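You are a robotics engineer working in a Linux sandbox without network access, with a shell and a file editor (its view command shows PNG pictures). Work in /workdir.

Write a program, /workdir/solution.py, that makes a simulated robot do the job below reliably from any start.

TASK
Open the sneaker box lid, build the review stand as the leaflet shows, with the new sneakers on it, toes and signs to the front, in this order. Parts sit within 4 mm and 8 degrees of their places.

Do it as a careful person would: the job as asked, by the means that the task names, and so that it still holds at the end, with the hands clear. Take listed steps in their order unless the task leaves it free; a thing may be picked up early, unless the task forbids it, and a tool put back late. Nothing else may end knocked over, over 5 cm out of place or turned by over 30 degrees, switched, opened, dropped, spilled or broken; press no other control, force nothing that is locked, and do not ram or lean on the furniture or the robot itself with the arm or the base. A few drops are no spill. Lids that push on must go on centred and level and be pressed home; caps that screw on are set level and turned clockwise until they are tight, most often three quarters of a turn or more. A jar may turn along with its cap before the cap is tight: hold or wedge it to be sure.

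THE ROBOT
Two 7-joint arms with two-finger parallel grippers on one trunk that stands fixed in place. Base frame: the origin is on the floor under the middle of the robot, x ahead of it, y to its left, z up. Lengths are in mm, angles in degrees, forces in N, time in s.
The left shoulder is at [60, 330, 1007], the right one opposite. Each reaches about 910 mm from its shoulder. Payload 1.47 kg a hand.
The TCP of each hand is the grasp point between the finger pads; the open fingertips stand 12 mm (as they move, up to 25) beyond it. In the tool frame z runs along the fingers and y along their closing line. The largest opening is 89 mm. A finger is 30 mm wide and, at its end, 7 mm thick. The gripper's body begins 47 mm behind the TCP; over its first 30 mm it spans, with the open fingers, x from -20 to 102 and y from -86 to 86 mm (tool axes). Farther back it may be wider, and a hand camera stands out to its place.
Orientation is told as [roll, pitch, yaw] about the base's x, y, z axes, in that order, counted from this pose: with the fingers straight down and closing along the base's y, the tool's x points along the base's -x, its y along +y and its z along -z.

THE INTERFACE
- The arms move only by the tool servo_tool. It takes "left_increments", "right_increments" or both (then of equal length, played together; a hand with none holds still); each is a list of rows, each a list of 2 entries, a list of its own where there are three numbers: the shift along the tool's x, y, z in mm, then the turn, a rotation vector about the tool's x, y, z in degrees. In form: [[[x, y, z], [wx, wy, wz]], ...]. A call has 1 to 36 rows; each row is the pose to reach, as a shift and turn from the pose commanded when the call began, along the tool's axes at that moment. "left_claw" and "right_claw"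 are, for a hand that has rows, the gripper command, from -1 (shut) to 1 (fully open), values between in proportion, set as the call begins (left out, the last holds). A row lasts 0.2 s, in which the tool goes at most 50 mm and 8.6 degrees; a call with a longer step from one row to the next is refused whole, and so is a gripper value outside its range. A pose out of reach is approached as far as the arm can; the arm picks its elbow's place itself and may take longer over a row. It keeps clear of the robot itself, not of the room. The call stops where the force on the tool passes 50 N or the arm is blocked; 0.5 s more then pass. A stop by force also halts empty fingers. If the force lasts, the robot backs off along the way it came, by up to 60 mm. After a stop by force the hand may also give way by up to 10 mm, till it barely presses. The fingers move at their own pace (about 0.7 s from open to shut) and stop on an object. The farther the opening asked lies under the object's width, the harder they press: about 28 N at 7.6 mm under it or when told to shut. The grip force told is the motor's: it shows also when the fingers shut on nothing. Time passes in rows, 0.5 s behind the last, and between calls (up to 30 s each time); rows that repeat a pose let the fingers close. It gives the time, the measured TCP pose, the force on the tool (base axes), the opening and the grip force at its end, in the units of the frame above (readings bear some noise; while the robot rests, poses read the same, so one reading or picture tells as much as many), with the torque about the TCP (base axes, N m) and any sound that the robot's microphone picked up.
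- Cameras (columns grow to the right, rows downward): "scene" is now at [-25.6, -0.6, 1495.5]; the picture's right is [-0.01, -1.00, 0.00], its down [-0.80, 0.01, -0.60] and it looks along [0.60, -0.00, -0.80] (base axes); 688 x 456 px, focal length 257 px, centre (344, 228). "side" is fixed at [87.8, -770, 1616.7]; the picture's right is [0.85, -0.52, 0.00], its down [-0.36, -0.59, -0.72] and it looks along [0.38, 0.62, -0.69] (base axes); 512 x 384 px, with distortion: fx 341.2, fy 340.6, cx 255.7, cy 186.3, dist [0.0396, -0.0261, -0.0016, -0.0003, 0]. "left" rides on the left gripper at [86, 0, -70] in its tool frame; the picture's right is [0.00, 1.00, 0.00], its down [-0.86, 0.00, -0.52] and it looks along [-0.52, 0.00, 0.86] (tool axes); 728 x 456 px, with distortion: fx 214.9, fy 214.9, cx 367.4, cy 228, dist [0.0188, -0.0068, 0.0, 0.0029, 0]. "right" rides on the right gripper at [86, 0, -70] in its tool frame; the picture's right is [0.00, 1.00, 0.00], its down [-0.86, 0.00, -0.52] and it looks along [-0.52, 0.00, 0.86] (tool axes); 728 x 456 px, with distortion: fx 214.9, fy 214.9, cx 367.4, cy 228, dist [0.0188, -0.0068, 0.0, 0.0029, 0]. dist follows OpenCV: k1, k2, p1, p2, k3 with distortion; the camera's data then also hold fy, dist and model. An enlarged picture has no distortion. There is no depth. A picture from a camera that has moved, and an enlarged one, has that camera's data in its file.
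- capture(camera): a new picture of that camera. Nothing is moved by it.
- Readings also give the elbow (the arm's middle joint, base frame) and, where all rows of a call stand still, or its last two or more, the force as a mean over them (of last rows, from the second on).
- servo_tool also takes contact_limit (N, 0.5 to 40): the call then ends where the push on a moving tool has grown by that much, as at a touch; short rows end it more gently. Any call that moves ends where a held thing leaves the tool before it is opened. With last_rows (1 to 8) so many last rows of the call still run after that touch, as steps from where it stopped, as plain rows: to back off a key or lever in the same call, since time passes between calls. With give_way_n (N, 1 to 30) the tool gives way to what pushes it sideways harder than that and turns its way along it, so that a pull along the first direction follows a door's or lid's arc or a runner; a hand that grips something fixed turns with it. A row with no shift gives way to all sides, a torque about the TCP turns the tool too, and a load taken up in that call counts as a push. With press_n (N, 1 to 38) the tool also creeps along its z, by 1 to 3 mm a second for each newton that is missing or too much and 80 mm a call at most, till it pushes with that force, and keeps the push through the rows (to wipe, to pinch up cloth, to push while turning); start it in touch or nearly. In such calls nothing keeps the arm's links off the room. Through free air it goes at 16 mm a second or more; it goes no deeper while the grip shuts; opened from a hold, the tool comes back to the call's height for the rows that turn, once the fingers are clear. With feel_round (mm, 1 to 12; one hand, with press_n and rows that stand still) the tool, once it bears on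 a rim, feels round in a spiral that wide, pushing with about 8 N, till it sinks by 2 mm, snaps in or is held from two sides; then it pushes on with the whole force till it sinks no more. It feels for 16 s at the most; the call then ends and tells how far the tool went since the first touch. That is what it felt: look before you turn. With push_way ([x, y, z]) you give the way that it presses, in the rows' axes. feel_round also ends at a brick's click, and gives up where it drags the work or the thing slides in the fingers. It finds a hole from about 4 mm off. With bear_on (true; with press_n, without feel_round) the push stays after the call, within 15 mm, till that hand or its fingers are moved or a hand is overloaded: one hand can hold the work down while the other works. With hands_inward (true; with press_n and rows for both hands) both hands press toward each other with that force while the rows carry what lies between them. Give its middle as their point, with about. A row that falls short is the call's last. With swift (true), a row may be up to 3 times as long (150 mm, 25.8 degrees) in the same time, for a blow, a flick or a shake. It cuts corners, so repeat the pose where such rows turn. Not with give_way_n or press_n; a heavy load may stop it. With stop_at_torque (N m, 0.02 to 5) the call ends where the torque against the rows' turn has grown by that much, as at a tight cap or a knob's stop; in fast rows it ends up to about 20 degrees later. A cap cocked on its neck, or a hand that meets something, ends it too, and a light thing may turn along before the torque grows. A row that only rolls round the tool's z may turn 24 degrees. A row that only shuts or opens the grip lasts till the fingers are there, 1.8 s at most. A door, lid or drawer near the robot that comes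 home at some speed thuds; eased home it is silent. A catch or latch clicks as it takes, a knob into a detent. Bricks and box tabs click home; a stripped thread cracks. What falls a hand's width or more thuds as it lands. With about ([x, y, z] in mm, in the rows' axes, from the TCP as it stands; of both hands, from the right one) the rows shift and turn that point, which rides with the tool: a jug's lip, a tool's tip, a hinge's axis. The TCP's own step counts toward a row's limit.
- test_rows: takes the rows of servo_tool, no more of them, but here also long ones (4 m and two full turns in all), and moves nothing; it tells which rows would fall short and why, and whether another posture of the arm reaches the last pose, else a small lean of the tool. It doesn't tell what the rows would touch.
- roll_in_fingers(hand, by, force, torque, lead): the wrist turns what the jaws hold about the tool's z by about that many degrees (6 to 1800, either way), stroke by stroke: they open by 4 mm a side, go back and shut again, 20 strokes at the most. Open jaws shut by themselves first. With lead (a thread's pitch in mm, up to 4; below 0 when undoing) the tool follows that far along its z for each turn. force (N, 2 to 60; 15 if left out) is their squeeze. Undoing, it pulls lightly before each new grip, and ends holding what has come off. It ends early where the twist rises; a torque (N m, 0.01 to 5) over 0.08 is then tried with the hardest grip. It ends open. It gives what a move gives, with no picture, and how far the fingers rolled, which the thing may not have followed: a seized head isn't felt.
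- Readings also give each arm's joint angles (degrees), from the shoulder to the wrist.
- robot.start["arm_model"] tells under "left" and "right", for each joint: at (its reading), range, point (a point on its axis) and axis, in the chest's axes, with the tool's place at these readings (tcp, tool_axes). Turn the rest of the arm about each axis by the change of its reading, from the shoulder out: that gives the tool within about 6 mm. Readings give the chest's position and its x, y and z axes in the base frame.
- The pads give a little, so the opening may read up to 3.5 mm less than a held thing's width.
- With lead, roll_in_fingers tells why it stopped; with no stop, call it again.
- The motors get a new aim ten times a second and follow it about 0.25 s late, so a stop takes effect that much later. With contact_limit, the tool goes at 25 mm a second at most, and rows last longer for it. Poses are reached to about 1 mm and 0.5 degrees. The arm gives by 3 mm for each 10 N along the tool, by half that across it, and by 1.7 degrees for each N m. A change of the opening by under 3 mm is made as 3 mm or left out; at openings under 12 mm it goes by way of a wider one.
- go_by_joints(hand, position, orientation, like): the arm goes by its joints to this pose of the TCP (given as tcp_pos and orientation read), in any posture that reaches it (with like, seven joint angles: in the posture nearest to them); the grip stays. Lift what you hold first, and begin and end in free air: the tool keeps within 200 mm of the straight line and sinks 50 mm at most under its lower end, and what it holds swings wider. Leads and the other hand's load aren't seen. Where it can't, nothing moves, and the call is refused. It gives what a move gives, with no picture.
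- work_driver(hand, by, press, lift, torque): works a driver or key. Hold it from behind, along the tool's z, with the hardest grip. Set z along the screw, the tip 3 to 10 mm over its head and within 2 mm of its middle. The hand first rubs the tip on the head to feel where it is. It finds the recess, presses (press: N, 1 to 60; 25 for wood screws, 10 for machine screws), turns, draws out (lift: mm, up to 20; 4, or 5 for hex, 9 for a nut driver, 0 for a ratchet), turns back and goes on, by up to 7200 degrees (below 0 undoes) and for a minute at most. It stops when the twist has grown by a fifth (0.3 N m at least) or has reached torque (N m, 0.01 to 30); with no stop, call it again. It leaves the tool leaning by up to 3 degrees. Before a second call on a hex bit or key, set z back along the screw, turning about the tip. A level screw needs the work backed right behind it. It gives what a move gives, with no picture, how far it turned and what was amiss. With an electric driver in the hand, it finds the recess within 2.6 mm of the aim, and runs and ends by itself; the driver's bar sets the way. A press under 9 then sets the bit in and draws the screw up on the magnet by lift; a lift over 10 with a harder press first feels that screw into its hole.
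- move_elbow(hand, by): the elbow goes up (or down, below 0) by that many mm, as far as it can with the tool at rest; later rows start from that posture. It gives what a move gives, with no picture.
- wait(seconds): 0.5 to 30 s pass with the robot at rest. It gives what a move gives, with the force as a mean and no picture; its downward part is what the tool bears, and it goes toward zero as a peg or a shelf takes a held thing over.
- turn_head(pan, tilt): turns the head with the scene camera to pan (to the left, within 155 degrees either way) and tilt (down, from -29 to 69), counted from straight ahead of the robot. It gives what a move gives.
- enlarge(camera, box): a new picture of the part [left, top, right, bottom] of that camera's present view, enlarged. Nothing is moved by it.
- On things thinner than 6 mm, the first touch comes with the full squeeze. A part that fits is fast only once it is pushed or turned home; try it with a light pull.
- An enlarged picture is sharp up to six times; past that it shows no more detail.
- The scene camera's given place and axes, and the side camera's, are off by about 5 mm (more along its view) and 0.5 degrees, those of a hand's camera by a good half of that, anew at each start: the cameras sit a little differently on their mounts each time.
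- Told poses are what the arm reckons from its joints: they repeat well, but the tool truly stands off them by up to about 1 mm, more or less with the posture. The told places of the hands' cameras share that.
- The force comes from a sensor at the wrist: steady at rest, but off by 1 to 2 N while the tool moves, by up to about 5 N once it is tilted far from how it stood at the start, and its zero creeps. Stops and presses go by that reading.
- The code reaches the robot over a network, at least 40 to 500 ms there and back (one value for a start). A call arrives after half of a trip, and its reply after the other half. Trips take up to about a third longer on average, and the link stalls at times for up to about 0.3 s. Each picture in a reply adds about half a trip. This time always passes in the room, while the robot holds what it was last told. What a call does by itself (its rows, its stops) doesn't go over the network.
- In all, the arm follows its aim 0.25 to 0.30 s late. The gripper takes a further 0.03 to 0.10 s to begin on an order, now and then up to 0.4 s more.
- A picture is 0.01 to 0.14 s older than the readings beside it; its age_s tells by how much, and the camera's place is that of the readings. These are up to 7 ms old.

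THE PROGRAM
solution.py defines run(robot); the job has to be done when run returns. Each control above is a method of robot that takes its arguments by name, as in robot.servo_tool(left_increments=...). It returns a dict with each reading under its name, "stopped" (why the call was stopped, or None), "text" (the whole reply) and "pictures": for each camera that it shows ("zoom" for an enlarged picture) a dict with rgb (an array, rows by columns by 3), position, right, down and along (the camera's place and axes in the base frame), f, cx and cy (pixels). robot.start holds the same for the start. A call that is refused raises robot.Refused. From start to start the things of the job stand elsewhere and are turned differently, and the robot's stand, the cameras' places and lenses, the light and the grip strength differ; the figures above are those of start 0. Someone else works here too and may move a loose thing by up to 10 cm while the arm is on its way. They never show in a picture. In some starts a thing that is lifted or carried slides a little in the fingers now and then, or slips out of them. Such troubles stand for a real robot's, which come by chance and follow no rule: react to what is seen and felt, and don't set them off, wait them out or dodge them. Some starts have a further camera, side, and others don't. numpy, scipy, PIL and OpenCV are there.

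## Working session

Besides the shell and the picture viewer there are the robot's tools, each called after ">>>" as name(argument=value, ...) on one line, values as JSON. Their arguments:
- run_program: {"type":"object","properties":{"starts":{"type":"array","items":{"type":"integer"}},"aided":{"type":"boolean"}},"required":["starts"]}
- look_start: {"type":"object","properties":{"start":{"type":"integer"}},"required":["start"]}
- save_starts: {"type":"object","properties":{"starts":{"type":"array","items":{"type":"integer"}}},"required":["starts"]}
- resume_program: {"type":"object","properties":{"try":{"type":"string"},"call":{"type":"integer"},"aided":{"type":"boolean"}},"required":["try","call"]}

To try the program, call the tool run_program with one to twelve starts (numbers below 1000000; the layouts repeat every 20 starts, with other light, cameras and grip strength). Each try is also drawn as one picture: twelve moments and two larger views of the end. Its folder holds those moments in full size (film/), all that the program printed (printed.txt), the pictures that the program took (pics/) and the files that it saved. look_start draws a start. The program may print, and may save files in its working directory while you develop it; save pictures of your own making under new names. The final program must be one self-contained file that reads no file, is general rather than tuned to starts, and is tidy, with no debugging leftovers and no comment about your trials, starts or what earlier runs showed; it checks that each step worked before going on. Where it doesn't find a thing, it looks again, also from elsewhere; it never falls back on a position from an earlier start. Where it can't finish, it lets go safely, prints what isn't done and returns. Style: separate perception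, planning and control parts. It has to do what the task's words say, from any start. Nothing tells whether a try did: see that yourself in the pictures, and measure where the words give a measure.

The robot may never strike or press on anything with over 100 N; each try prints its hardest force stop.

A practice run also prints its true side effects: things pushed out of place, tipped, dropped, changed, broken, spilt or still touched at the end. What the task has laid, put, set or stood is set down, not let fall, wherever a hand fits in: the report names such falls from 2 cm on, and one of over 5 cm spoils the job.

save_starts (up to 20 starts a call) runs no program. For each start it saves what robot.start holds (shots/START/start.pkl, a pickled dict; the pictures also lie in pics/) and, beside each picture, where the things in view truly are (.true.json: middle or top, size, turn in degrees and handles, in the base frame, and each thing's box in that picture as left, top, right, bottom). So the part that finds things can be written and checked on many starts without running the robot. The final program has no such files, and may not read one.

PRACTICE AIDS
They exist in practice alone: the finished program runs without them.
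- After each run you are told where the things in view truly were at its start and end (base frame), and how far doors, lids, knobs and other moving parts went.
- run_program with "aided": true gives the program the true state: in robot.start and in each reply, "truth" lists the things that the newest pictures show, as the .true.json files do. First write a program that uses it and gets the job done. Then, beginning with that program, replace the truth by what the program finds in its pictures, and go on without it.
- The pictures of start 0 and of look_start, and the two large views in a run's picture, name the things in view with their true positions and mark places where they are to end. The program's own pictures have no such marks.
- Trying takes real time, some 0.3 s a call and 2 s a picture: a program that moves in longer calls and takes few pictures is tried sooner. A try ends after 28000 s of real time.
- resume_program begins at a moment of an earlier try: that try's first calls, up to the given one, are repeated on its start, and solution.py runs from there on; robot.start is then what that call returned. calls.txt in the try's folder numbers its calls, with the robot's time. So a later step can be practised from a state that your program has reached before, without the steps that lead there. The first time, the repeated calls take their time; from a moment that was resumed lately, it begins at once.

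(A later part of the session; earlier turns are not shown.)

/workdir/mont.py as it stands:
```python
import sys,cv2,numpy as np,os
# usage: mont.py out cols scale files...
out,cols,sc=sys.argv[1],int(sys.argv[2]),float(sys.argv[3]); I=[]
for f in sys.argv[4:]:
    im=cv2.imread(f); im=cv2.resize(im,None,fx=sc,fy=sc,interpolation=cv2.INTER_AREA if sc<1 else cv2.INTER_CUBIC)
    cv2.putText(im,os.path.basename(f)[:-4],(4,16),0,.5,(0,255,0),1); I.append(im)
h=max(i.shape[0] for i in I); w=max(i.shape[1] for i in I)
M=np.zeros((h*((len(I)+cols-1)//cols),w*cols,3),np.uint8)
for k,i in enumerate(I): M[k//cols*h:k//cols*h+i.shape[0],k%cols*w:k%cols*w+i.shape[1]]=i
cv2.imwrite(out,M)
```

```bash
cd /workdir && cat src/a_geometry.py src/c_vision.py
```

```text
"""Open a sneaker box, build the review stand of the leaflet and put the sneakers on it.

Parts of this file: geometry, models of the things, perception, planning, control, the job.
Lengths are in mm and angles in degrees; a pose is a 4 x 4 matrix in the robot's base frame.
"""
import itertools

import cv2
import numpy as np
from scipy.spatial import ConvexHull
from scipy.spatial.transform import Rotation

# ======================================================================================
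# Geometry
# ======================================================================================

EX, EY, EZ = np.eye(3)


def turn(vector):
    """Rotation matrix of a rotation vector."""
    return cv2.Rodrigues(np.radians(np.asarray(vector, float)))[0]


def turn_vector(matrix):
    return Rotation.from_matrix(matrix[:3, :3]).as_rotvec(degrees=True)


def rx(angle):
    return turn([angle, 0, 0])


def ry(angle):
    return turn([0, angle, 0])


def rz(angle):
    return turn([0, 0, angle])


def pose(position=(0, 0, 0), rotation=None):
    result = np.eye(4)
    result[:3, 3] = position
    if rotation is not None:
        result[:3, :3] = rotation
    return result


def inverse(frame):
    return pose(-frame[:3, :3].T @ frame[:3, 3], frame[:3, :3].T)


def apply(frame, points):
    return np.asarray(points, float) @ frame[:3, :3].T + frame[:3, 3]


def shifted(frame, shift):
    return pose(frame[:3, 3] + shift, frame[:3, :3])


def turned(frame, rotation, about):
    """The pose after a rotation, given in base axes, about a point."""
    return pose(about + rotation @ (frame[:3, 3] - about), rotation @ frame[:3, :3])


def apart(first, second):
    """Distance and angle between two poses."""
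    cosine = (np.sum(first[:3, :3] * second[:3, :3]) - 1) / 2
    return np.linalg.norm(first[:3, 3] - second[:3, 3]), np.degrees(np.arccos(np.clip(cosine, -1, 1)))


def between(first, second, share):
    twist = turn_vector(first[:3, :3].T @ second[:3, :3])
    return pose(first[:3, 3] + share * (second[:3, 3] - first[:3, 3]), first[:3, :3] @ turn(share * twist))


def wrap(angle):
    return (angle + 180) % 360 - 180


def heading(frame):
    return np.degrees(np.arctan2(frame[1, 0], frame[0, 0]))


def lean(frame):
    return np.degrees(np.arccos(np.clip(frame[2, 2], -1, 1)))


def unit(vectors):
    vectors = np.asarray(vectors, float)
    return vectors / np.maximum(np.linalg.norm(vectors, axis=-1, keepdims=True), 1e-9)


def grid(*axes):
    return np.stack(np.meshgrid(*axes, indexing="ij"), -1).reshape(-1, len(axes)).astype(float)


def along(corners, step, closed=False):
    """Points and directions at even steps along a line of straight pieces."""
    corners = np.asarray(corners, float)
    ends = np.roll(corners, -1, axis=0) if closed else corners[1:]
    points, ways = [], []
    for start, end in zip(corners, ends):
        count = max(1, round(np.linalg.norm(end - start) / step))
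        points.append(start + np.outer((np.arange(count) + 0.5) / count, end - start))
        ways.append(np.tile(unit(end - start), (count, 1)))
    return np.vstack(points), np.vstack(ways)


class Solid:
    """A convex body, given by its corners."""

    def __init__(self, corners):
        self.corners = np.asarray(corners, float)
        planes = ConvexHull(self.corners).equations
        planes = planes[np.unique(planes.round(4) + 0.0, axis=0, return_index=True)[1]]
        self.normals, self.offsets = planes[:, :3], planes[:, 3]

    def distance(self, points):
        """Below zero inside; outside never more than the true distance."""
        return (points @ self.normals.T + self.offsets).max(-1)

    def blocks(self, eye, points, margin):
        """Which points the body, grown by the margin, hides from the eye."""
        start = self.normals @ eye + self.offsets - margin
        slope = (points - eye) @ self.normals.T
        slope[np.abs(slope) < 1e-9] = 1e-9
        crossing = -start / slope
        enters = np.where(slope < 0, crossing, 0).max(1)
        leaves = np.where(slope > 0, crossing, 1).min(1)
        return np.maximum(enters, 0) < np.minimum(leaves, 1)

    def edges(self):
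        on_face = np.abs(self.corners @ self.normals.T + self.offsets) < 1e-3
        pairs = itertools.combinations(range(len(self.corners)), 2)
        return [self.corners[[i, j]] for i, j in pairs if (on_face[i] & on_face[j]).sum() >= 2]


def block(xs, ys, zs):
    return Solid(grid(xs, ys, zs))


def stack(*layers):
    """A solid through centred rectangles, each given as half x, half y and height."""
    return Solid(np.vstack([grid((-x, x), (-y, y), (z,)) for x, y, z in layers]))


def rectangle(x, y, half_x, half_y, z):
    return [(x + i * half_x, y + j * half_y, z) for i, j in ((1, 1), (-1, 1), (-1, -1), (1, -1))]


def rounded(half_x, half_y, radius, z):
    return [(i * (half_x - radius) + radius * np.cos(a), j * (half_y - radius) + radius * np.sin(a), z)
            for k, (i, j) in enumerate(((1, 1), (-1, 1), (-1, -1), (1, -1)))
            for a in np.radians(90 * k + np.array([0, 30, 60, 90]))]


class Shape:
    """Solids, and the lines that a picture shows of them, as points with directions."""

    def __init__(self, solids, step=3.0, lines=None):
        self.solids = solids
        self.corners = np.vstack([solid.corners for solid in solids])
        self.middle = (self.corners.min(0) + self.corners.max(0)) / 2
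        self.radius = np.linalg.norm(self.corners - self.middle, axis=1).max()
        samples = self.own_edges(step) if lines is None else [along(line, step, True) for line in lines]
        self.points, self.ways = (np.vstack(column) for column in zip(*samples))

    def own_edges(self, step):
        """The solids' edges, without seams that lie inside the shape or flat on it."""
        ring = np.radians(np.arange(7.5, 360, 15))
        samples = []
        for ends in (ends for solid in self.solids for ends in solid.edges()):
            if np.linalg.norm(ends[1] - ends[0]) < 4:
                continue
            points, ways = along(ends, step)
            across = np.linalg.svd(ways[:1])[2][1:]
            probes = points[:, None] + 0.3 * np.c_[np.cos(ring), np.sin(ring)] @ across
            inside = (self.distance(probes) < 0).sum(1)
            keep = (np.abs(inside - 12) > 1) & (inside < 22)
            samples.append((points[keep], ways[keep]))
        return samples

    def distance(self, points):
        return np.min([solid.distance(points) for solid in self.solids], axis=0)

    def blocks(self, eye, points, margin):
        return np.any([solid.blocks(eye, points, margin) for solid in self.solids], axis=0)

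    def seen_from(self, eye):
        return ~self.blocks(eye, self.points, -0.25)


# ======================================================================================
# Perception: pictures, and the fit of a shape to their edges
# ======================================================================================

class View:
    """An undistorted picture with the place of its camera."""

    def __init__(self, picture, camera, mounts):
        self.camera, self.mounts = camera, mounts
        self.rgb = picture["rgb"]
        self.focal, self.centre = picture["f"], np.array([picture["cx"], picture["cy"]])
        self.size = np.array(self.rgb.shape[1::-1])
        axes = Rotation.from_matrix(np.c_[picture["right"], picture["down"], picture["along"]]).as_matrix()
        self.told = pose(picture["position"], axes)
        self.level = cv2.GaussianBlur(np.log(self.rgb.astype(np.float32) + 20), (0, 0), 0.9)
        self.own = []
        self.cache = {}

    @property
    def frame(self):
        return self.told @ self.mounts.get(self.camera, np.eye(4))

    @property
    def eye(self):
        return self.frame[:3, 3]

    def project(self, points):
        frame = self.frame
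        local = (points - frame[:3, 3]) @ frame[:3, :3]
        return self.centre + self.focal * local[..., :2] / np.maximum(local[..., 2:], 1.0)

    def on_level(self, pixels, height):
        rays = np.c_[(np.asarray(pixels, float) - self.centre) / self.focal, np.ones(len(pixels))]
        rays = rays @ self.frame[:3, :3].T
        return self.eye + rays * ((height - self.eye[2]) / np.minimum(rays[:, 2], -1e-3))[:, None]

    def scale(self, point):
        """Pixels to a millimetre at this point."""
        return self.focal / max((point - self.eye) @ self.frame[:3, 2], 1.0)

    def shows(self, points, screens=(), margin=1.0):
        """Which points lie in the picture and are hidden neither by the screens nor by the robot."""
        pixels = self.project(points)
        shown = np.all((pixels > 3) & (pixels < self.size - 4), axis=-1)
        for shape, frame in itertools.chain(screens, self.own):
            if shown.any():
                back = inverse(frame)
                shown[shown] = ~shape.blocks(apply(back, self.eye), apply(back, points[shown]), margin)
        return shown

    def read(self, image, pixels):
        pixels = np.asarray(pixels, np.float32)
        return cv2.remap(image, pixels[..., 0], pixels[..., 1], cv2.INTER_LINEAR, borderMode=cv2.BORDER_REPLICATE)


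class Trace:
    """The edges that one view shows near the lines of a shape."""

    FAINT = 0.012

    def __init__(self, view, shape, frame, screens, reach):
        self.view = view
        chosen = np.flatnonzero(shape.seen_from(apply(inverse(frame), view.eye)))
        points = apply(frame, shape.points[chosen])
        ways = view.project(points + shape.ways[chosen] @ frame[:3, :3].T) - view.project(points)
        self.scale = view.scale(apply(frame, shape.middle))
        keep = view.shows(points, screens) & (np.linalg.norm(ways, axis=1) > 0.25 * self.scale)
        self.points, self.pixels, ways = shape.points[chosen[keep]], view.project(points[keep]), unit(ways[keep])
        self.normals = ways[:, ::-1] * [1, -1]
        self.offsets = self.strengths = np.zeros((0, 1))
        if keep.any():
            self.find_edges(ways, int(min(reach * self.scale + 4, 70)))

    def find_edges(self, ways, span):
        steps = np.arange(-span - 2, span + 3)
        lines = self.pixels[:, None] + steps[None, :, None] * self.normals[:, None]
        spread = np.clip(0.6 * self.scale, 1, 2.5)
        rows = [self.view.read(self.view.level, lines + k * spread * ways[:, None]) for k in (-2, -1, 0, 1, 2)]
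        profile = np.mean(rows, axis=0)
        across = np.linalg.norm(profile[:, 2:] - profile[:, :-2], axis=-1) / 2
        lengthwise = np.linalg.norm(rows[3] - rows[1], axis=-1)[:, 2:-2] / (2 * spread)
        before, here, after = across[:, :-2], across[:, 1:-1], across[:, 2:]
        peak = (here > before) & (here >= after) & (here > 1.5 * lengthwise)
        self.offsets = steps[2:-2] + np.clip((before - after) / np.minimum(2 * (before + after - 2 * here), -1e-9), -1, 1)
        self.strengths = np.where(peak, here ** 3 / (here ** 3 + self.FAINT ** 3), 0)

    def pull(self, frame, width):
        """For each point: how far off the edge lies, in pixels, and how sure that is."""
        now = np.sum((self.view.project(apply(frame, self.points)) - self.pixels) * self.normals, axis=1)
        misses = self.offsets - now[:, None]
        votes = self.strengths * np.exp(-0.5 * (misses / max(width * self.scale, 0.7)) ** 2)
        total = votes.sum(1)
        return (votes * misses).sum(1) / (total + 1e-9), np.minimum(total, 1)

    def slopes(self, frame, pivot):
        """How the points move along their normals with the shape's pose and with the camera's mount."""
        camera = self.view.frame
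        points = apply(frame, self.points)
        local = (points - camera[:3, 3]) @ camera[:3, :3]
        depth = -np.sum(self.normals * local[:, :2], axis=1) / local[:, 2]
        by_local = np.c_[self.normals, depth] * self.view.focal / local[:, 2:]
        by_point = by_local @ camera[:3, :3].T
        return (np.c_[by_point, np.radians(np.cross(points - pivot, by_point))],
                -np.c_[by_local, np.radians(np.cross(local, by_local))])


class Fit:
    """A pose, the share of the shape's lines that the pictures bear out, and on how many points that rests."""

    def __init__(self, frame, score, count):
        self.frame, self.score, self.count = frame, score, count


FREE = (30, 30, 30, 30, 30, 30)
FLAT = (30, 30, 1e-3, 1e-3, 1e-3, 30)
MOUNT_SPREAD = {"left": (2.5, 0.3), "right": (2.5, 0.3), "scene": (6.0, 0.6)}


def fit_shape(views, shape, frame, screens=(), spread=FLAT, reach=5.0, calibrate=()):
    """Moves a shape until its lines lie on the pictures' edges.

    spread tells how far each coordinate of the pose may stray; the cameras named in calibrate
    have their mounts fitted along with it.
    """
    names = list(calibrate)
    stiffness = np.concatenate([spread] + [np.repeat(MOUNT_SPREAD[name], 3) for name in names]) ** -2.0
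    moved = np.zeros(len(stiffness))
    mounts = views[0].mounts
    for stage in (reach, max(reach / 2.5, 1.0), 0.8):
        traces = [trace for trace in (Trace(view, shape, frame, screens, 2 * stage) for view in views)
                  if len(trace.points)]
        for width in stage * np.array([0.9, 0.9, 0.7, 0.7, 0.55, 0.55, 0.4, 0.4]):
            pivot = apply(frame, shape.middle)
            matrix, vector = np.diag(stiffness), -stiffness * moved
            for trace in traces:
                misses, weights = trace.pull(frame, width)
                by_pose, by_mount = trace.slopes(frame, pivot)
                slopes = np.hstack([by_pose] + [by_mount * (name == trace.view.camera) for name in names])
                weights = weights * min(1.0, 40 / len(weights)) / (0.5 * trace.scale + 0.3) ** 2
                matrix += slopes.T @ (slopes * weights[:, None])
                vector += slopes.T @ (weights * misses)
            step = np.linalg.solve(matrix, vector)
            moved += step
            frame = shifted(turned(frame, turn(step[3:6]), pivot), step[:3])
            for name, change in zip(names, step[6:].reshape(-1, 6)):
                mounts[name] = mounts.get(name, np.eye(4)) @ pose(change[:3], turn(change[3:]))
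    support = np.concatenate([trace.pull(frame, 0.7)[1] for trace in traces] + [np.zeros(0)])
    return Fit(frame, support.sum() / (len(support) + 5), len(support))
```

```bash
cd /workdir && cat exp/lib.py && cat exp/e3.py && cat dev.py && cat t1.py && cat b.sh
```

```text
import numpy as np, pickle, cv2, time
from scipy.spatial.transform import Rotation as Rot
R0=np.diag([-1.,1,-1])
def ori2R(o): return Rot.from_euler('xyz',o,degrees=True).as_matrix()@R0
def R2ori(R): return Rot.from_matrix(R@R0).as_euler('xyz',degrees=True)
def mk(R,p):
    T=np.eye(4);T[:3,:3]=R;T[:3,3]=p;return T
def rv(v): return Rot.from_rotvec(v,degrees=True).as_matrix()
def rz(a): return rv([0,0,a])
def ry(a): return rv([0,a,0])
def rx(a): return rv([a,0,0])
def handR(yaw=0,tilt=0):
    "camera outward towards azimuth yaw; fingers lean outward by tilt"
    return rz(yaw)@ry(-tilt)@np.diag([1.,-1,-1])
def save(name,p,extra=None):
    cv2.imwrite(name+'.png',p['rgb'][...,::-1]); q=dict(p); q['extra']=extra; pickle.dump(q,open(name+'.pkl','wb'))
class Rob:
    def __init__(s,robot):
        s.r=robot; s.last=dict(robot.start); s.cmd={h:s.meas(h) for h in('left','right')}
    def meas(s,h): return mk(ori2R(s.last[h+'_orientation']),s.last[h+'_tcp_pos'])
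    def upd(s,r):
        s.last.update(r); return r
    def rows(s,T0,T1,v=45,w=8):
        D=np.linalg.inv(T0)@T1; r=Rot.from_matrix(D[:3,:3]).as_rotvec(degrees=True); p=D[:3,3]
        n=max(1,int(np.ceil(max(np.linalg.norm(p)/v,np.linalg.norm(r)/w))))
        return [T0@mk(rv(r*k/n),p*k/n) for k in range(1,n+1)]
    def play(s,h,poses,claw=None,**kw):
        for i in range(0,len(poses),36):
            ch=poses[i:i+36]; I=np.linalg.inv(s.cmd[h]); rows=[]
            for T in ch:
                D=I@T; rows.append([D[:3,3].tolist(),Rot.from_matrix(D[:3,:3]).as_rotvec(degrees=True).tolist()])
            a={h+'_increments':rows}; a.update(kw)
            if claw is not None: a[h+'_claw']=claw
            r=s.upd(s.r.servo_tool(**a))
            s.cmd[h]=ch[-1]
            if r['stopped']:
                print('STOP',r['stopped']); s.cmd[h]=s.meas(h); break
        return r
    def err(s,h,T):
        M=s.meas(h); return np.round(M[:3,3]-T[:3,3],1),np.round(Rot.from_matrix(M[:3,:3]@T[:3,:3].T).as_rotvec(degrees=True),2)
    def move(s,h,T,claw=None,v=45,w=8,**kw):
        return s.play(h,s.rows(s.cmd[h],T,v,w),claw,**kw)
    def joints(s,h,T,like):
        r=s.upd(s.r.go_by_joints(hand=h,position=T[:3,3].tolist(),orientation=R2ori(T[:3,:3]).tolist(),like=list(map(float,like)))); s.cmd[h]=T; return r
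    def pic(s,c):
        r=s.r.capture(camera=c); s.last.update({k:v for k,v in r.items() if k=='truth'}); return r['pictures'][c]
    def zoom(s,c,box):
        r=s.r.enlarge(camera=c,box=[int(b) for b in box]); s.last.update({k:v for k,v in r.items() if k=='truth'}); return r['pictures']['zoom']
CAMP=np.array([86.,0,-70]); CAMD=np.array([-0.5181,0,0.8553])
def viewT(target,yaw,tilt,dist):
    R=handR(yaw,tilt); c=np.array(target,float)-R@CAMD*dist
    return mk(R,c-R@CAMP)
def ready(R):
    for h,y,sg in(('right',-330,1),('left',330,-1)):
        T=R.cmd[h]
        R.play(h,[mk(rz(sg*(-180)*k/24)@T[:3,:3],T[:3,3]+(np.array([420,y,1100])-T[:3,3])*k/24) for k in range(1,25)])
def look(R,h,name,target,yaw,tilt,dist,half=60,full=False):
    T=viewT(target,yaw,tilt,dist); up=R.cmd[h].copy(); up[2,3]=max(up[2,3],1000); R.move(h,up); up=T.copy(); up[2,3]=max(up[2,3],1000); R.move(h,up)
    r=R.move(h,T); R.upd(R.r.wait(seconds=.6)); print(name,np.round(T[:3,3]),R.err(h,T),r[h+'_joint angles'])
    if full: save(name+'_f',R.pic(h),R.meas(h))
    w=half*215/dist; save(name,R.zoom(h,[367-w*1.6,228-w,367+w*1.6,228+w]),R.meas(h))
def tip(gap): return 12+np.sqrt(55**2-(gap/2-9)**2)-42.04
def claw(gap): return float(np.clip(gap/44.4-1,-1,1))
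def truth(R,name): return [t for t in R.last['truth'] if t['name']==name]
def lidT(piv,x,a,pitch,u,w,gap):
    "lower fingertip at (u,w) of the lid turned by a"
    H=rx(90-pitch)@handR(0,0); p=np.array([x,piv[1],piv[2]])+rx(-a)@np.array([0,-u,w])
    return mk(H,p-H@np.array([0,gap/2,tip(gap)]))
def run(robot):
    R=Rob(robot); lid=truth(R,'sneaker box lid')[0]; piv=lid['pivot']; x=piv[0]-40; ready(R); g=75
    T=lidT(piv,x,0,35,250,-46,g); up=T.copy(); up[2,3]+=150
    R.move('left',up,claw=claw(g)); r=R.move('left',T)
    r=R.move('left',lidT(piv,x,0,35,214.5,-46,g),v=5); print(r['left_wrist_force'],R.err('left',R.cmd['left'])[0])
    u=215.5
    def rep(s):
        r=R.last; R.pic('scene'); print(s,r['left_wrist_force'],R.err('left',R.cmd['left'])[0],[(t['now'],t['pivot']) for t in truth(R,'sneaker box lid')],r['stopped'])
    for dz in (5,10,15,25,40,55):
        R.move('left',lidT(piv,x,0,35,u,-46+dz,g),v=5); rep(dz)
    for a in (15,20,30,45,60,75,90,105,120,135,150,160):
        R.move('left',lidT(piv,x,a,35+max(0,a-40)*.8,208,-46,g),v=20); rep(a)
    R.move('right',mk(handR(30,20),[450,0,1100]))
    look(R,'right','in_top',[495,235,780],30,31,330,160,True)
import glob,pickle,json
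SRC=''.join(open(f).read() for f in sorted(glob.glob('/workdir/src/*.py')))
exec(compile(SRC,'/workdir/solution.py','exec'))
np.set_printoptions(precision=2,suppress=True,linewidth=150)
def L(f): return pickle.load(open(f,'rb'))
def draw(view,items,sc=1,gain=None):
    im=view.rgb[...,::-1].copy()
    if gain: im=cv2.convertScaleAbs(im,alpha=gain)
    im=cv2.resize(im,None,fx=sc,fy=sc,interpolation=cv2.INTER_CUBIC)
    for k,(sh,fr) in enumerate(items):
        P=apply(fr,sh.points[sh.seen_from(apply(inverse(fr),view.eye))])
        for u,v in (view.project(P)+.5)*sc-.5:
            if abs(u)<5000 and abs(v)<5000: cv2.circle(im,(int(u*16),int(v*16)),14,[(0,255,0),(255,255,0),(255,0,255)][k%3],-1,cv2.LINE_AA,4)
    return im
def sheet(ims,cols,out='/workdir/pics/m1.png',sc=1):
    h=max(i.shape[0] for i in ims); w=max(i.shape[1] for i in ims)
    M=np.zeros((h*((len(ims)+cols-1)//cols),w*cols,3),np.uint8)
    for k,i in enumerate(ims): M[k//cols*h:k//cols*h+i.shape[0],k%cols*w:k%cols*w+i.shape[1]]=i
    cv2.imwrite(out,cv2.resize(M,None,fx=sc,fy=sc,interpolation=cv2.INTER_AREA))
def fit_dims(groups,maker,par,free,calibrate=(),stages=(3,2,1.2,.8,.6),viewfree=0.,quiet=False):
    """groups: list of (views, frame); maker(**par)->Shape"""
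    par=dict(par); names=list(calibrate); allv=[v for g in groups for v in g[0]]
    for w in stages:
      for it in range(3):
        S=maker(**par); D=[]
        for k in free:
            for e in (1e-3,-1e-3):
                S2=maker(**{**par,k:par[k]+e})
                if len(S2.points)==len(S.points):
                    from scipy.spatial import cKDTree
                    D.append((S2.points[cKDTree(S2.points).query(S.points)[1]]-S.points)/e); break
            else: D.append(0*S.points)
        n=len(free)+6*len(names); N=n+3*len(allv); A=np.eye(N)*1e-2; b=np.zeros(N); sup=[]
        for i,nm in enumerate(names): A[len(free)+6*i:len(free)+6*i+6,len(free)+6*i:len(free)+6*i+6]+=np.diag([.1]*3+[5]*3)
        A[n:,n:]+=np.eye(N-n)*(1/max(viewfree,1e-3)**2); vi=0
        for views,F in groups:
          for v in views:
            vi+=1; Fv=shifted(F,getattr(v,'off',0))
            t=Trace(v,S,Fv,(),2*w)
            if not len(t.points): continue
            idx=cKDTree(S.points).query(t.points)[1] if free else None
            m,wt=t.pull(Fv,w*.6); bp,bm=t.slopes(Fv,F[:3,3]); J=np.zeros((len(m),N))
            for j,d in enumerate(D): J[:,j]=np.sum(bp[:,:3]*(d[idx]@F[:3,:3].T),1)
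            for i,nm in enumerate(names): J[:,len(free)+6*i:len(free)+6*i+6]=bm*(nm==v.camera)
            J[:,n+3*vi-3:n+3*vi]=bp[:,:3]; b[n+3*vi-3:n+3*vi]-=getattr(v,'off',np.zeros(3))/max(viewfree,1e-3)**2
            wt2=wt/(.3*t.scale+.3)**2; A+=J.T@(J*wt2[:,None]); b+=J.T@(wt2*m); sup.append(wt.mean())
        s=np.linalg.solve(A,b)
        for j,k in enumerate(free): par[k]+=s[j]
        for i,nm in enumerate(names):
            c=s[len(free)+6*i:len(free)+6*i+6]; m=allv[0].mounts; m[nm]=m.get(nm,np.eye(4))@pose(c[:3],turn(c[3:]))
        for i,v in enumerate(allv): v.off=getattr(v,'off',0)+s[n+3*i:n+3*i+3]
    if not quiet: print({k:round(float(par[k]),2) for k in free},np.round(sup,2))
    return par
from dev import *
D='runs/008_start2/';E='runs/004_start2/'
def base(hx=98,hy=62,mx=108,fx=-35,sx=-108,r=14,c=9.7,sw=4.2,sl=36.7,X=130,Y=120,i=8.3,d=2):
    lines=[rounded(X,Y,r,24)]
    for x,y in [(hx,hy),(hx,-hy),(mx,0),(fx,hy),(fx,-hy)]: lines+=[rectangle(x,y,c,c,24)]
    lines+=[rectangle(sx,0,sw,sl,24)]
    return Shape([Solid(rounded(130,120,r,0)+rounded(130,120,r,24))],4,lines)
M={'right':pose((-2,-1,6))}
V=[View(L(D+f'cal{i}.pkl'),'right',M) for i in range(5)]
H=[View(L(D+f'h{i}.pkl'),'right',M) for i in range(5)]+[View(L(E+n+'.pkl'),'right',M) for n in('base_top','hole_top')]
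F=pose((495,-60,716))
P=dict(hx=98,hy=62,mx=108,fx=-33,sx=-106,r=12,c=9.6,sw=4,sl=36.7,X=130,Y=120)
P=fit_dims([(V+H,F)],base,P,['X','Y','c','sw','sl'],['right'],viewfree=.5,stages=(3,2,1.2,.8,.5))
print(M['right'][:3,3],turn_vector(M['right'])); print(np.array([v.off for v in V+H]).T)
pickle.dump(M,open('pics/M2.pkl','wb'))
def G(*n,D=E): return [View(L(D+k+'.pkl'),'right',M) for k in n]
def lip(x0,x1,y,yi,yt,z0,z1,s,dx): return Solid([(x,s*yy,z) for x,yy,z in [(x0,y,z0),(x1,y,z0),(x0,yi,z0),(x1,yi,z0),(x0+dx,y,z1),(x1-dx,y,z1),(x0+dx,yt,z1),(x1-dx,yt,z1)]])
def toe(s=14,zs=18,zp=25,zt=33,x=21,y=52,yi=48,yt=50.5,dx=2):
    return Shape([block((-s,s),(-s,s),(0,zs)),block((-x,x),(-y,y),(zs,zp))]+[lip(-x,x,y,yi,yt,zp,zt,k,dx) for k in(1,-1)],2)
def heel(s=14,zs=18,zp=25,zt=33,x0=-24,x1=24,y=40,yi=36,yt=38.5,dx=2,w0=27,w1=31,wy=36,wz=39,wb=18):
    return Shape([block((-s,s),(-s,s),(0,zs)),block((x0,x1),(-y,y),(zs,zp)),block((x1-1,w0+1),(-yi,yi),(zs,zp)),block((w0,w1),(-wy,wy),(wb,wz))]+[lip(x0,x1,y,yi,yt,zp,zt,k,dx) for k in(1,-1)],2)
def sign(s=14,zs=17,t=4,y=60,z0=17,z1=67): return Shape([block((-s,s),(-s,s),(0,zs)),block((-t,t),(-y,y),(z0,z1))],2)
import inspect
def dflt(f): return {k:v.default for k,v in inspect.signature(f).parameters.items()}
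ims=[]
for f,views,F in((toe,G('toe_top','toe_a','toe_b'),pose((390,-290,716))),(heel,G('heel_top','heel_a','toe_b','sign_b')+G('heel3',D=D),pose((477,-285,716))),(sign,G('sign_a','sign_b','sign_top'),pose((551,-325,716)))):
    P=dflt(f); P=fit_dims([(views,F)],f,P,[k for k in P if k not in('z0',)],viewfree=.7,stages=(2,1.5,1,.7,.5)); print(np.array([v.off for v in views]).T)
    ims+=[draw(v,[(f(**P),shifted(F,v.off))]) for v in (views[1],views[-1])]
sheet(ims,2)
cat exp/lib.py exp/$1.py > solution.py
```

View /workdir/start0/pics/000_scene.png

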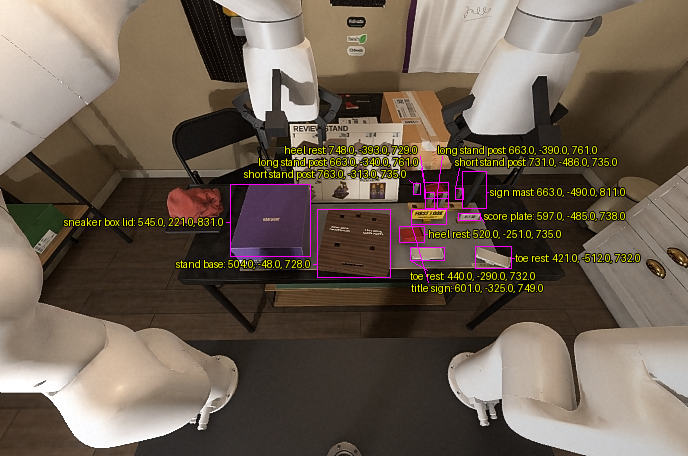

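View /workdir/runs/008_start2/leaf0.png

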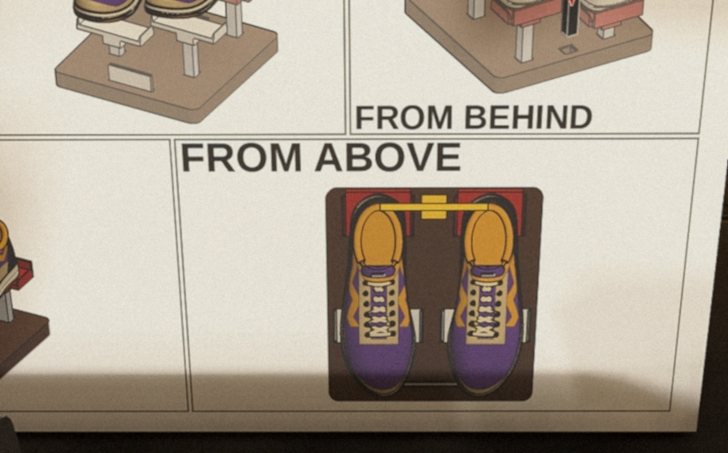

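```bash
cd /workdir && cat show_truth.py && cat shots/2/pics/000_scene.true.json | head -c 5000; ls runs/004_start2 runs/007_start2 runs/008_start2; python3 -c "
import pickle
s=pickle.load(open('shots/2/start.pkl','rb'))
print(s.keys())
print(s['arm_model'])
"
```

```text
import json,glob,sys
for s in range(20):
    th={}
    for f in glob.glob(f'shots/{s}/pics/*.true.json'):
        for t in json.load(open(f))['things']:
            th[(t['name'],tuple(t['centre']))]=t
    print('== start',s)
    for k in sorted(th):
        t=dict(th[k]); t.pop('box',None)
        print('  ',t.pop('name'),*[f'{a}={b}' for a,b in t.items()])
{"time_s": 0.0, "things": [{"name": "sneaker box lid", "centre": [495.0, 221.0, 831.0], "handles": [[495.0, 124.0, 800.0], [354.0, 170.0, 800.0]], "moves": "turns", "axis": [-1.0, 0.0, 0.0], "pivot": [495.0, 343.0, 836.0], "now": -0.0, "shut_open": [0.0, 165.0], "box": [223, 190, 316, 275]}, {"name": "stand base", "centre": [495.0, -60.0, 728.0], "size": [240.0, 260.0, 24.0], "yaw": -90.0, "tilt": 0, "foot_top_z": [716.0, 740.0], "box": [330, 215, 410, 287]}, {"name": "short stand post", "centre": [615.0, -231.0, 741.0], "size": [16.0, 16.0, 50.0], "yaw": 180.0, "tilt": 0, "foot_top_z": [716.0, 766.0], "box": [414, 213, 422, 225]}, {"name": "short stand post", "centre": [517.0, -549.0, 741.0], "size": [16.0, 16.0, 50.0], "yaw": -25.0, "tilt": 0, "foot_top_z": [716.0, 766.0], "box": [513, 239, 526, 252]}, {"name": "heel rest", "centre": [481.0, -285.0, 735.0], "size": [80.0, 55.0, 39.0], "yaw": -90.0, "tilt": 0, "foot_top_z": [716.0, 755.0], "box": [426, 242, 455, 261]}, {"name": "toe rest", "centre": [390.0, -290.0, 732.0], "size": [104.0, 42.0, 33.0], "yaw": -90.0, "tilt": 0, "foot_top_z": [716.0, 749.0], "box": [428, 270, 466, 286]}, {"name": "long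 stand post", "centre": [613.0, -340.0, 761.0], "size": [16.0, 16.0, 90.0], "yaw": -90.0, "tilt": 0, "foot_top_z": [716.0, 806.0], "box": [446, 207, 458, 224]}, {"name": "long stand post", "centre": [613.0, -390.0, 761.0], "size": [16.0, 16.0, 90.0], "yaw": -90.0, "tilt": 0, "foot_top_z": [716.0, 806.0], "box": [460, 207, 473, 225]}, {"name": "heel rest", "centre": [692.0, -410.0, 729.0], "size": [80.0, 55.0, 39.0], "yaw": -76.0, "tilt": 0, "foot_top_z": [710.0, 749.0], "box": [451, 197, 478, 214]}, {"name": "toe rest", "centre": [419.0, -512.0, 732.0], "size": [104.0, 42.0, 33.0], "yaw": -31.0, "tilt": 0, "foot_top_z": [716.0, 749.0], "box": [506, 255, 529, 289]}, {"name": "sign mast", "centre": [613.0, -490.0, 811.0], "size": [16.0, 16.0, 190.0], "yaw": -90.0, "tilt": 0, "foot_top_z": [716.0, 906.0], "box": [489, 186, 519, 226]}, {"name": "title sign", "centre": [551.0, -325.0, 749.0], "size": [120.0, 28.0, 67.0], "yaw": -90.0, "tilt": 0, "foot_top_z": [716.0, 783.0], "box": [430, 226, 471, 243]}, {"name": "score plate", "centre": [547.0, -485.0, 738.0], "size": [70.0, 5.0, 44.0], "yaw": -90.0, "tilt": 0, "foot_top_z": [716.0, 760.0], "box": [484, 233, 510, 241]}]}runs/004_start2:
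base_top.pkl
base_top.png
box_front.pkl
box_front.png
box_front_f.pkl
box_front_f.png
box_r.pkl
box_r.png
box_r2.pkl
box_r2.png
box_r_f.pkl
box_r_f.png
box_top.pkl
box_top.png
box_top_f.pkl
box_top_f.png
calls.txt
film
film.png
fing-0.5.pkl
fing-0.5.png
fing-1.pkl
fing-1.png
fing0.5.pkl
fing0.5.png
fing0.pkl
fing0.png
fing1.pkl
fing1.png
heel2_a.pkl
heel2_a.png
heel_a.pkl
heel_a.png
heel_a_f.pkl
heel_a_f.png
heel_top.pkl
heel_top.png
heel_top_f.pkl
heel_top_f.png
hole_top.pkl
hole_top.png
pics
plate_b.pkl
plate_b.png
plate_top.pkl
plate_top.png
printed.txt
rack_top.pkl
rack_top.png
sign_a.pkl
sign_a.png
sign_b.pkl
sign_b.png
sign_top.pkl
sign_top.png
solution.py
toe_a.pkl
toe_a.png
toe_b.pkl
toe_b.png
toe_top.pkl
toe_top.png

runs/007_start2:
calls.txt
film
film.png
hand-90_1.pkl
hand-90_1.png
hand0_1.pkl
hand0_1.png
hand90_-1.pkl
hand90_-1.png
hand90_0.pkl
hand90_0.png
hand90_1.pkl
hand90_1.png
pics
printed.txt
s_a.pkl
s_a.png
s_b.pkl
s_b.png
s_c.pkl
s_c.png
s_d.pkl
s_d.png
s_top.pkl
s_top.png
s_top2.pkl
s_top2.png
solution.py

runs/008_start2:
all0.pkl
all0.png
all1.pkl
all1.png
cal0.pkl
cal0.png
cal1.pkl
cal1.png
cal2.pkl
cal2.png
cal3.pkl
cal3.png
cal4.pkl
cal4.png
calls.txt
film
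film.png
h0.pkl
h0.png
h1.pkl
h1.png
h2.pkl
h2.png
h3.pkl
h3.png
h4.pkl
h4.png
heel3.pkl
heel3.png
heel4.pkl
heel4.png
leaf0.pkl
leaf0.png
leaf0_f.pkl
leaf0_f.png
leaf1.pkl
leaf1.png
leaf2.pkl
leaf2.png
leaf3.pkl
leaf3.png
leaf4.pkl
leaf4.png
leaf5.pkl
leaf5.png
pics
post0.pkl
post0.png
post1.pkl
post1.png
printed.txt
solution.py
dict_keys(['stopped', 'text', 'clock', 'left_tcp_pos', 'left_orientation', 'left_wrist_force', 'left_ft_torque', 'left_finger_gap', 'left_grip_force', 'left_joint angles', 'left_elbow', 'right_tcp_pos', 'right_orientation', 'right_wrist_force', 'right_ft_torque', 'right_finger_gap', 'right_grip_force', 'right_joint angles', 'right_elbow', 'chest position', 'chest axes', 'head pan, tilt', 'pictures', 'arm_model'])
{'left': {'at': [35.05, -6.76, 3.97, 89.57, 0.51, 97.16, -141.01], 'range': [[-175.0, 175.0], [-116.0, 118.0], [-175.0, 175.0], [-3.0, 181.0], [-175.0, 175.0], [-95.0, 178.0], [-175.0, 175.0]], 'point': [[60.0, 330.0, 0.0], [60.0, 330.0, 0.0], [31.7, 349.8, 291.0], [72.2, 317.0, 297.1], [328.2, 108.5, 416.8], [328.2, 108.5, 416.8], [387.2, 60.5, 319.9]], 'axis': [[0.0, 0.0, -1.0], [0.5743, 0.8186, 0.0], [0.0964, -0.0676, -0.993], [0.6292, 0.7772, 0.0082], [-0.7705, 0.6251, -0.125], [0.6301, 0.7765, -0.0007], [0.0002, 0.0008, 1.0]], 'slides': [False, False, False, False, False, False, False], 'tcp': [387.2, 60.4, 170.1], 'tool_axes': [[-1.0, 0.0012, 0.0002], [0.0012, 1.0, -0.0008], [-0.0002, -0.0008, -1.0]]}, 'right': {'at': [68.83, -27.74, -26.22, 97.74, -12.46, 107.19, -138.55], 'range': [[-175.0, 175.0], [-116.0, 118.0], [-175.0, 175.0], [-3.0, 181.0], [-175.0, 175.0], [-95.0, 178.0], [-175.0, 175.0]], 'point': [[60.0, -330.0, 0.0], [60.0, -330.0, 0.0], [10.8, -457.2, 259.3], [47.4, -426.7, 281.2], [286.7, -236.8, 454.5], [286.7, -236.8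, 454.5], [343.5, -186.4, 357.4]], 'axis': [[0.0, 0.0, 1.0], [-0.9325, 0.3611, 0.0], [-0.1681, -0.4341, 0.8851], [-0.6954, 0.6885, 0.2056], [0.7149, 0.6341, 0.2946], [-0.6635, 0.7482, -0.0005], [-0.0004, -0.0011, -1.0]], 'slides': [False, False, False, False, False, False, False], 'tcp': [343.4, -186.6, 207.6], 'tool_axes': [[-1.0, -0.0021, 0.0004], [-0.0021, 1.0, -0.0011], [-0.0004, -0.0011, -1.0]]}}
```

```bash
cd /workdir && python3 mont.py pics/m1.png 2 1 runs/008_start2/leaf1.png runs/008_start2/leaf2.png runs/008_start2/leaf3.png runs/008_start2/leaf4.png runs/008_start2/leaf0_f.png runs/008_start2/all0.png && python3 mont.py pics/m2.png 2 1 runs/007_start2/s_top.png runs/007_start2/s_top2.png runs/007_start2/s_a.png runs/007_start2/s_b.png runs/007_start2/s_c.png runs/007_start2/s_d.png
```

```text
(no output)
```

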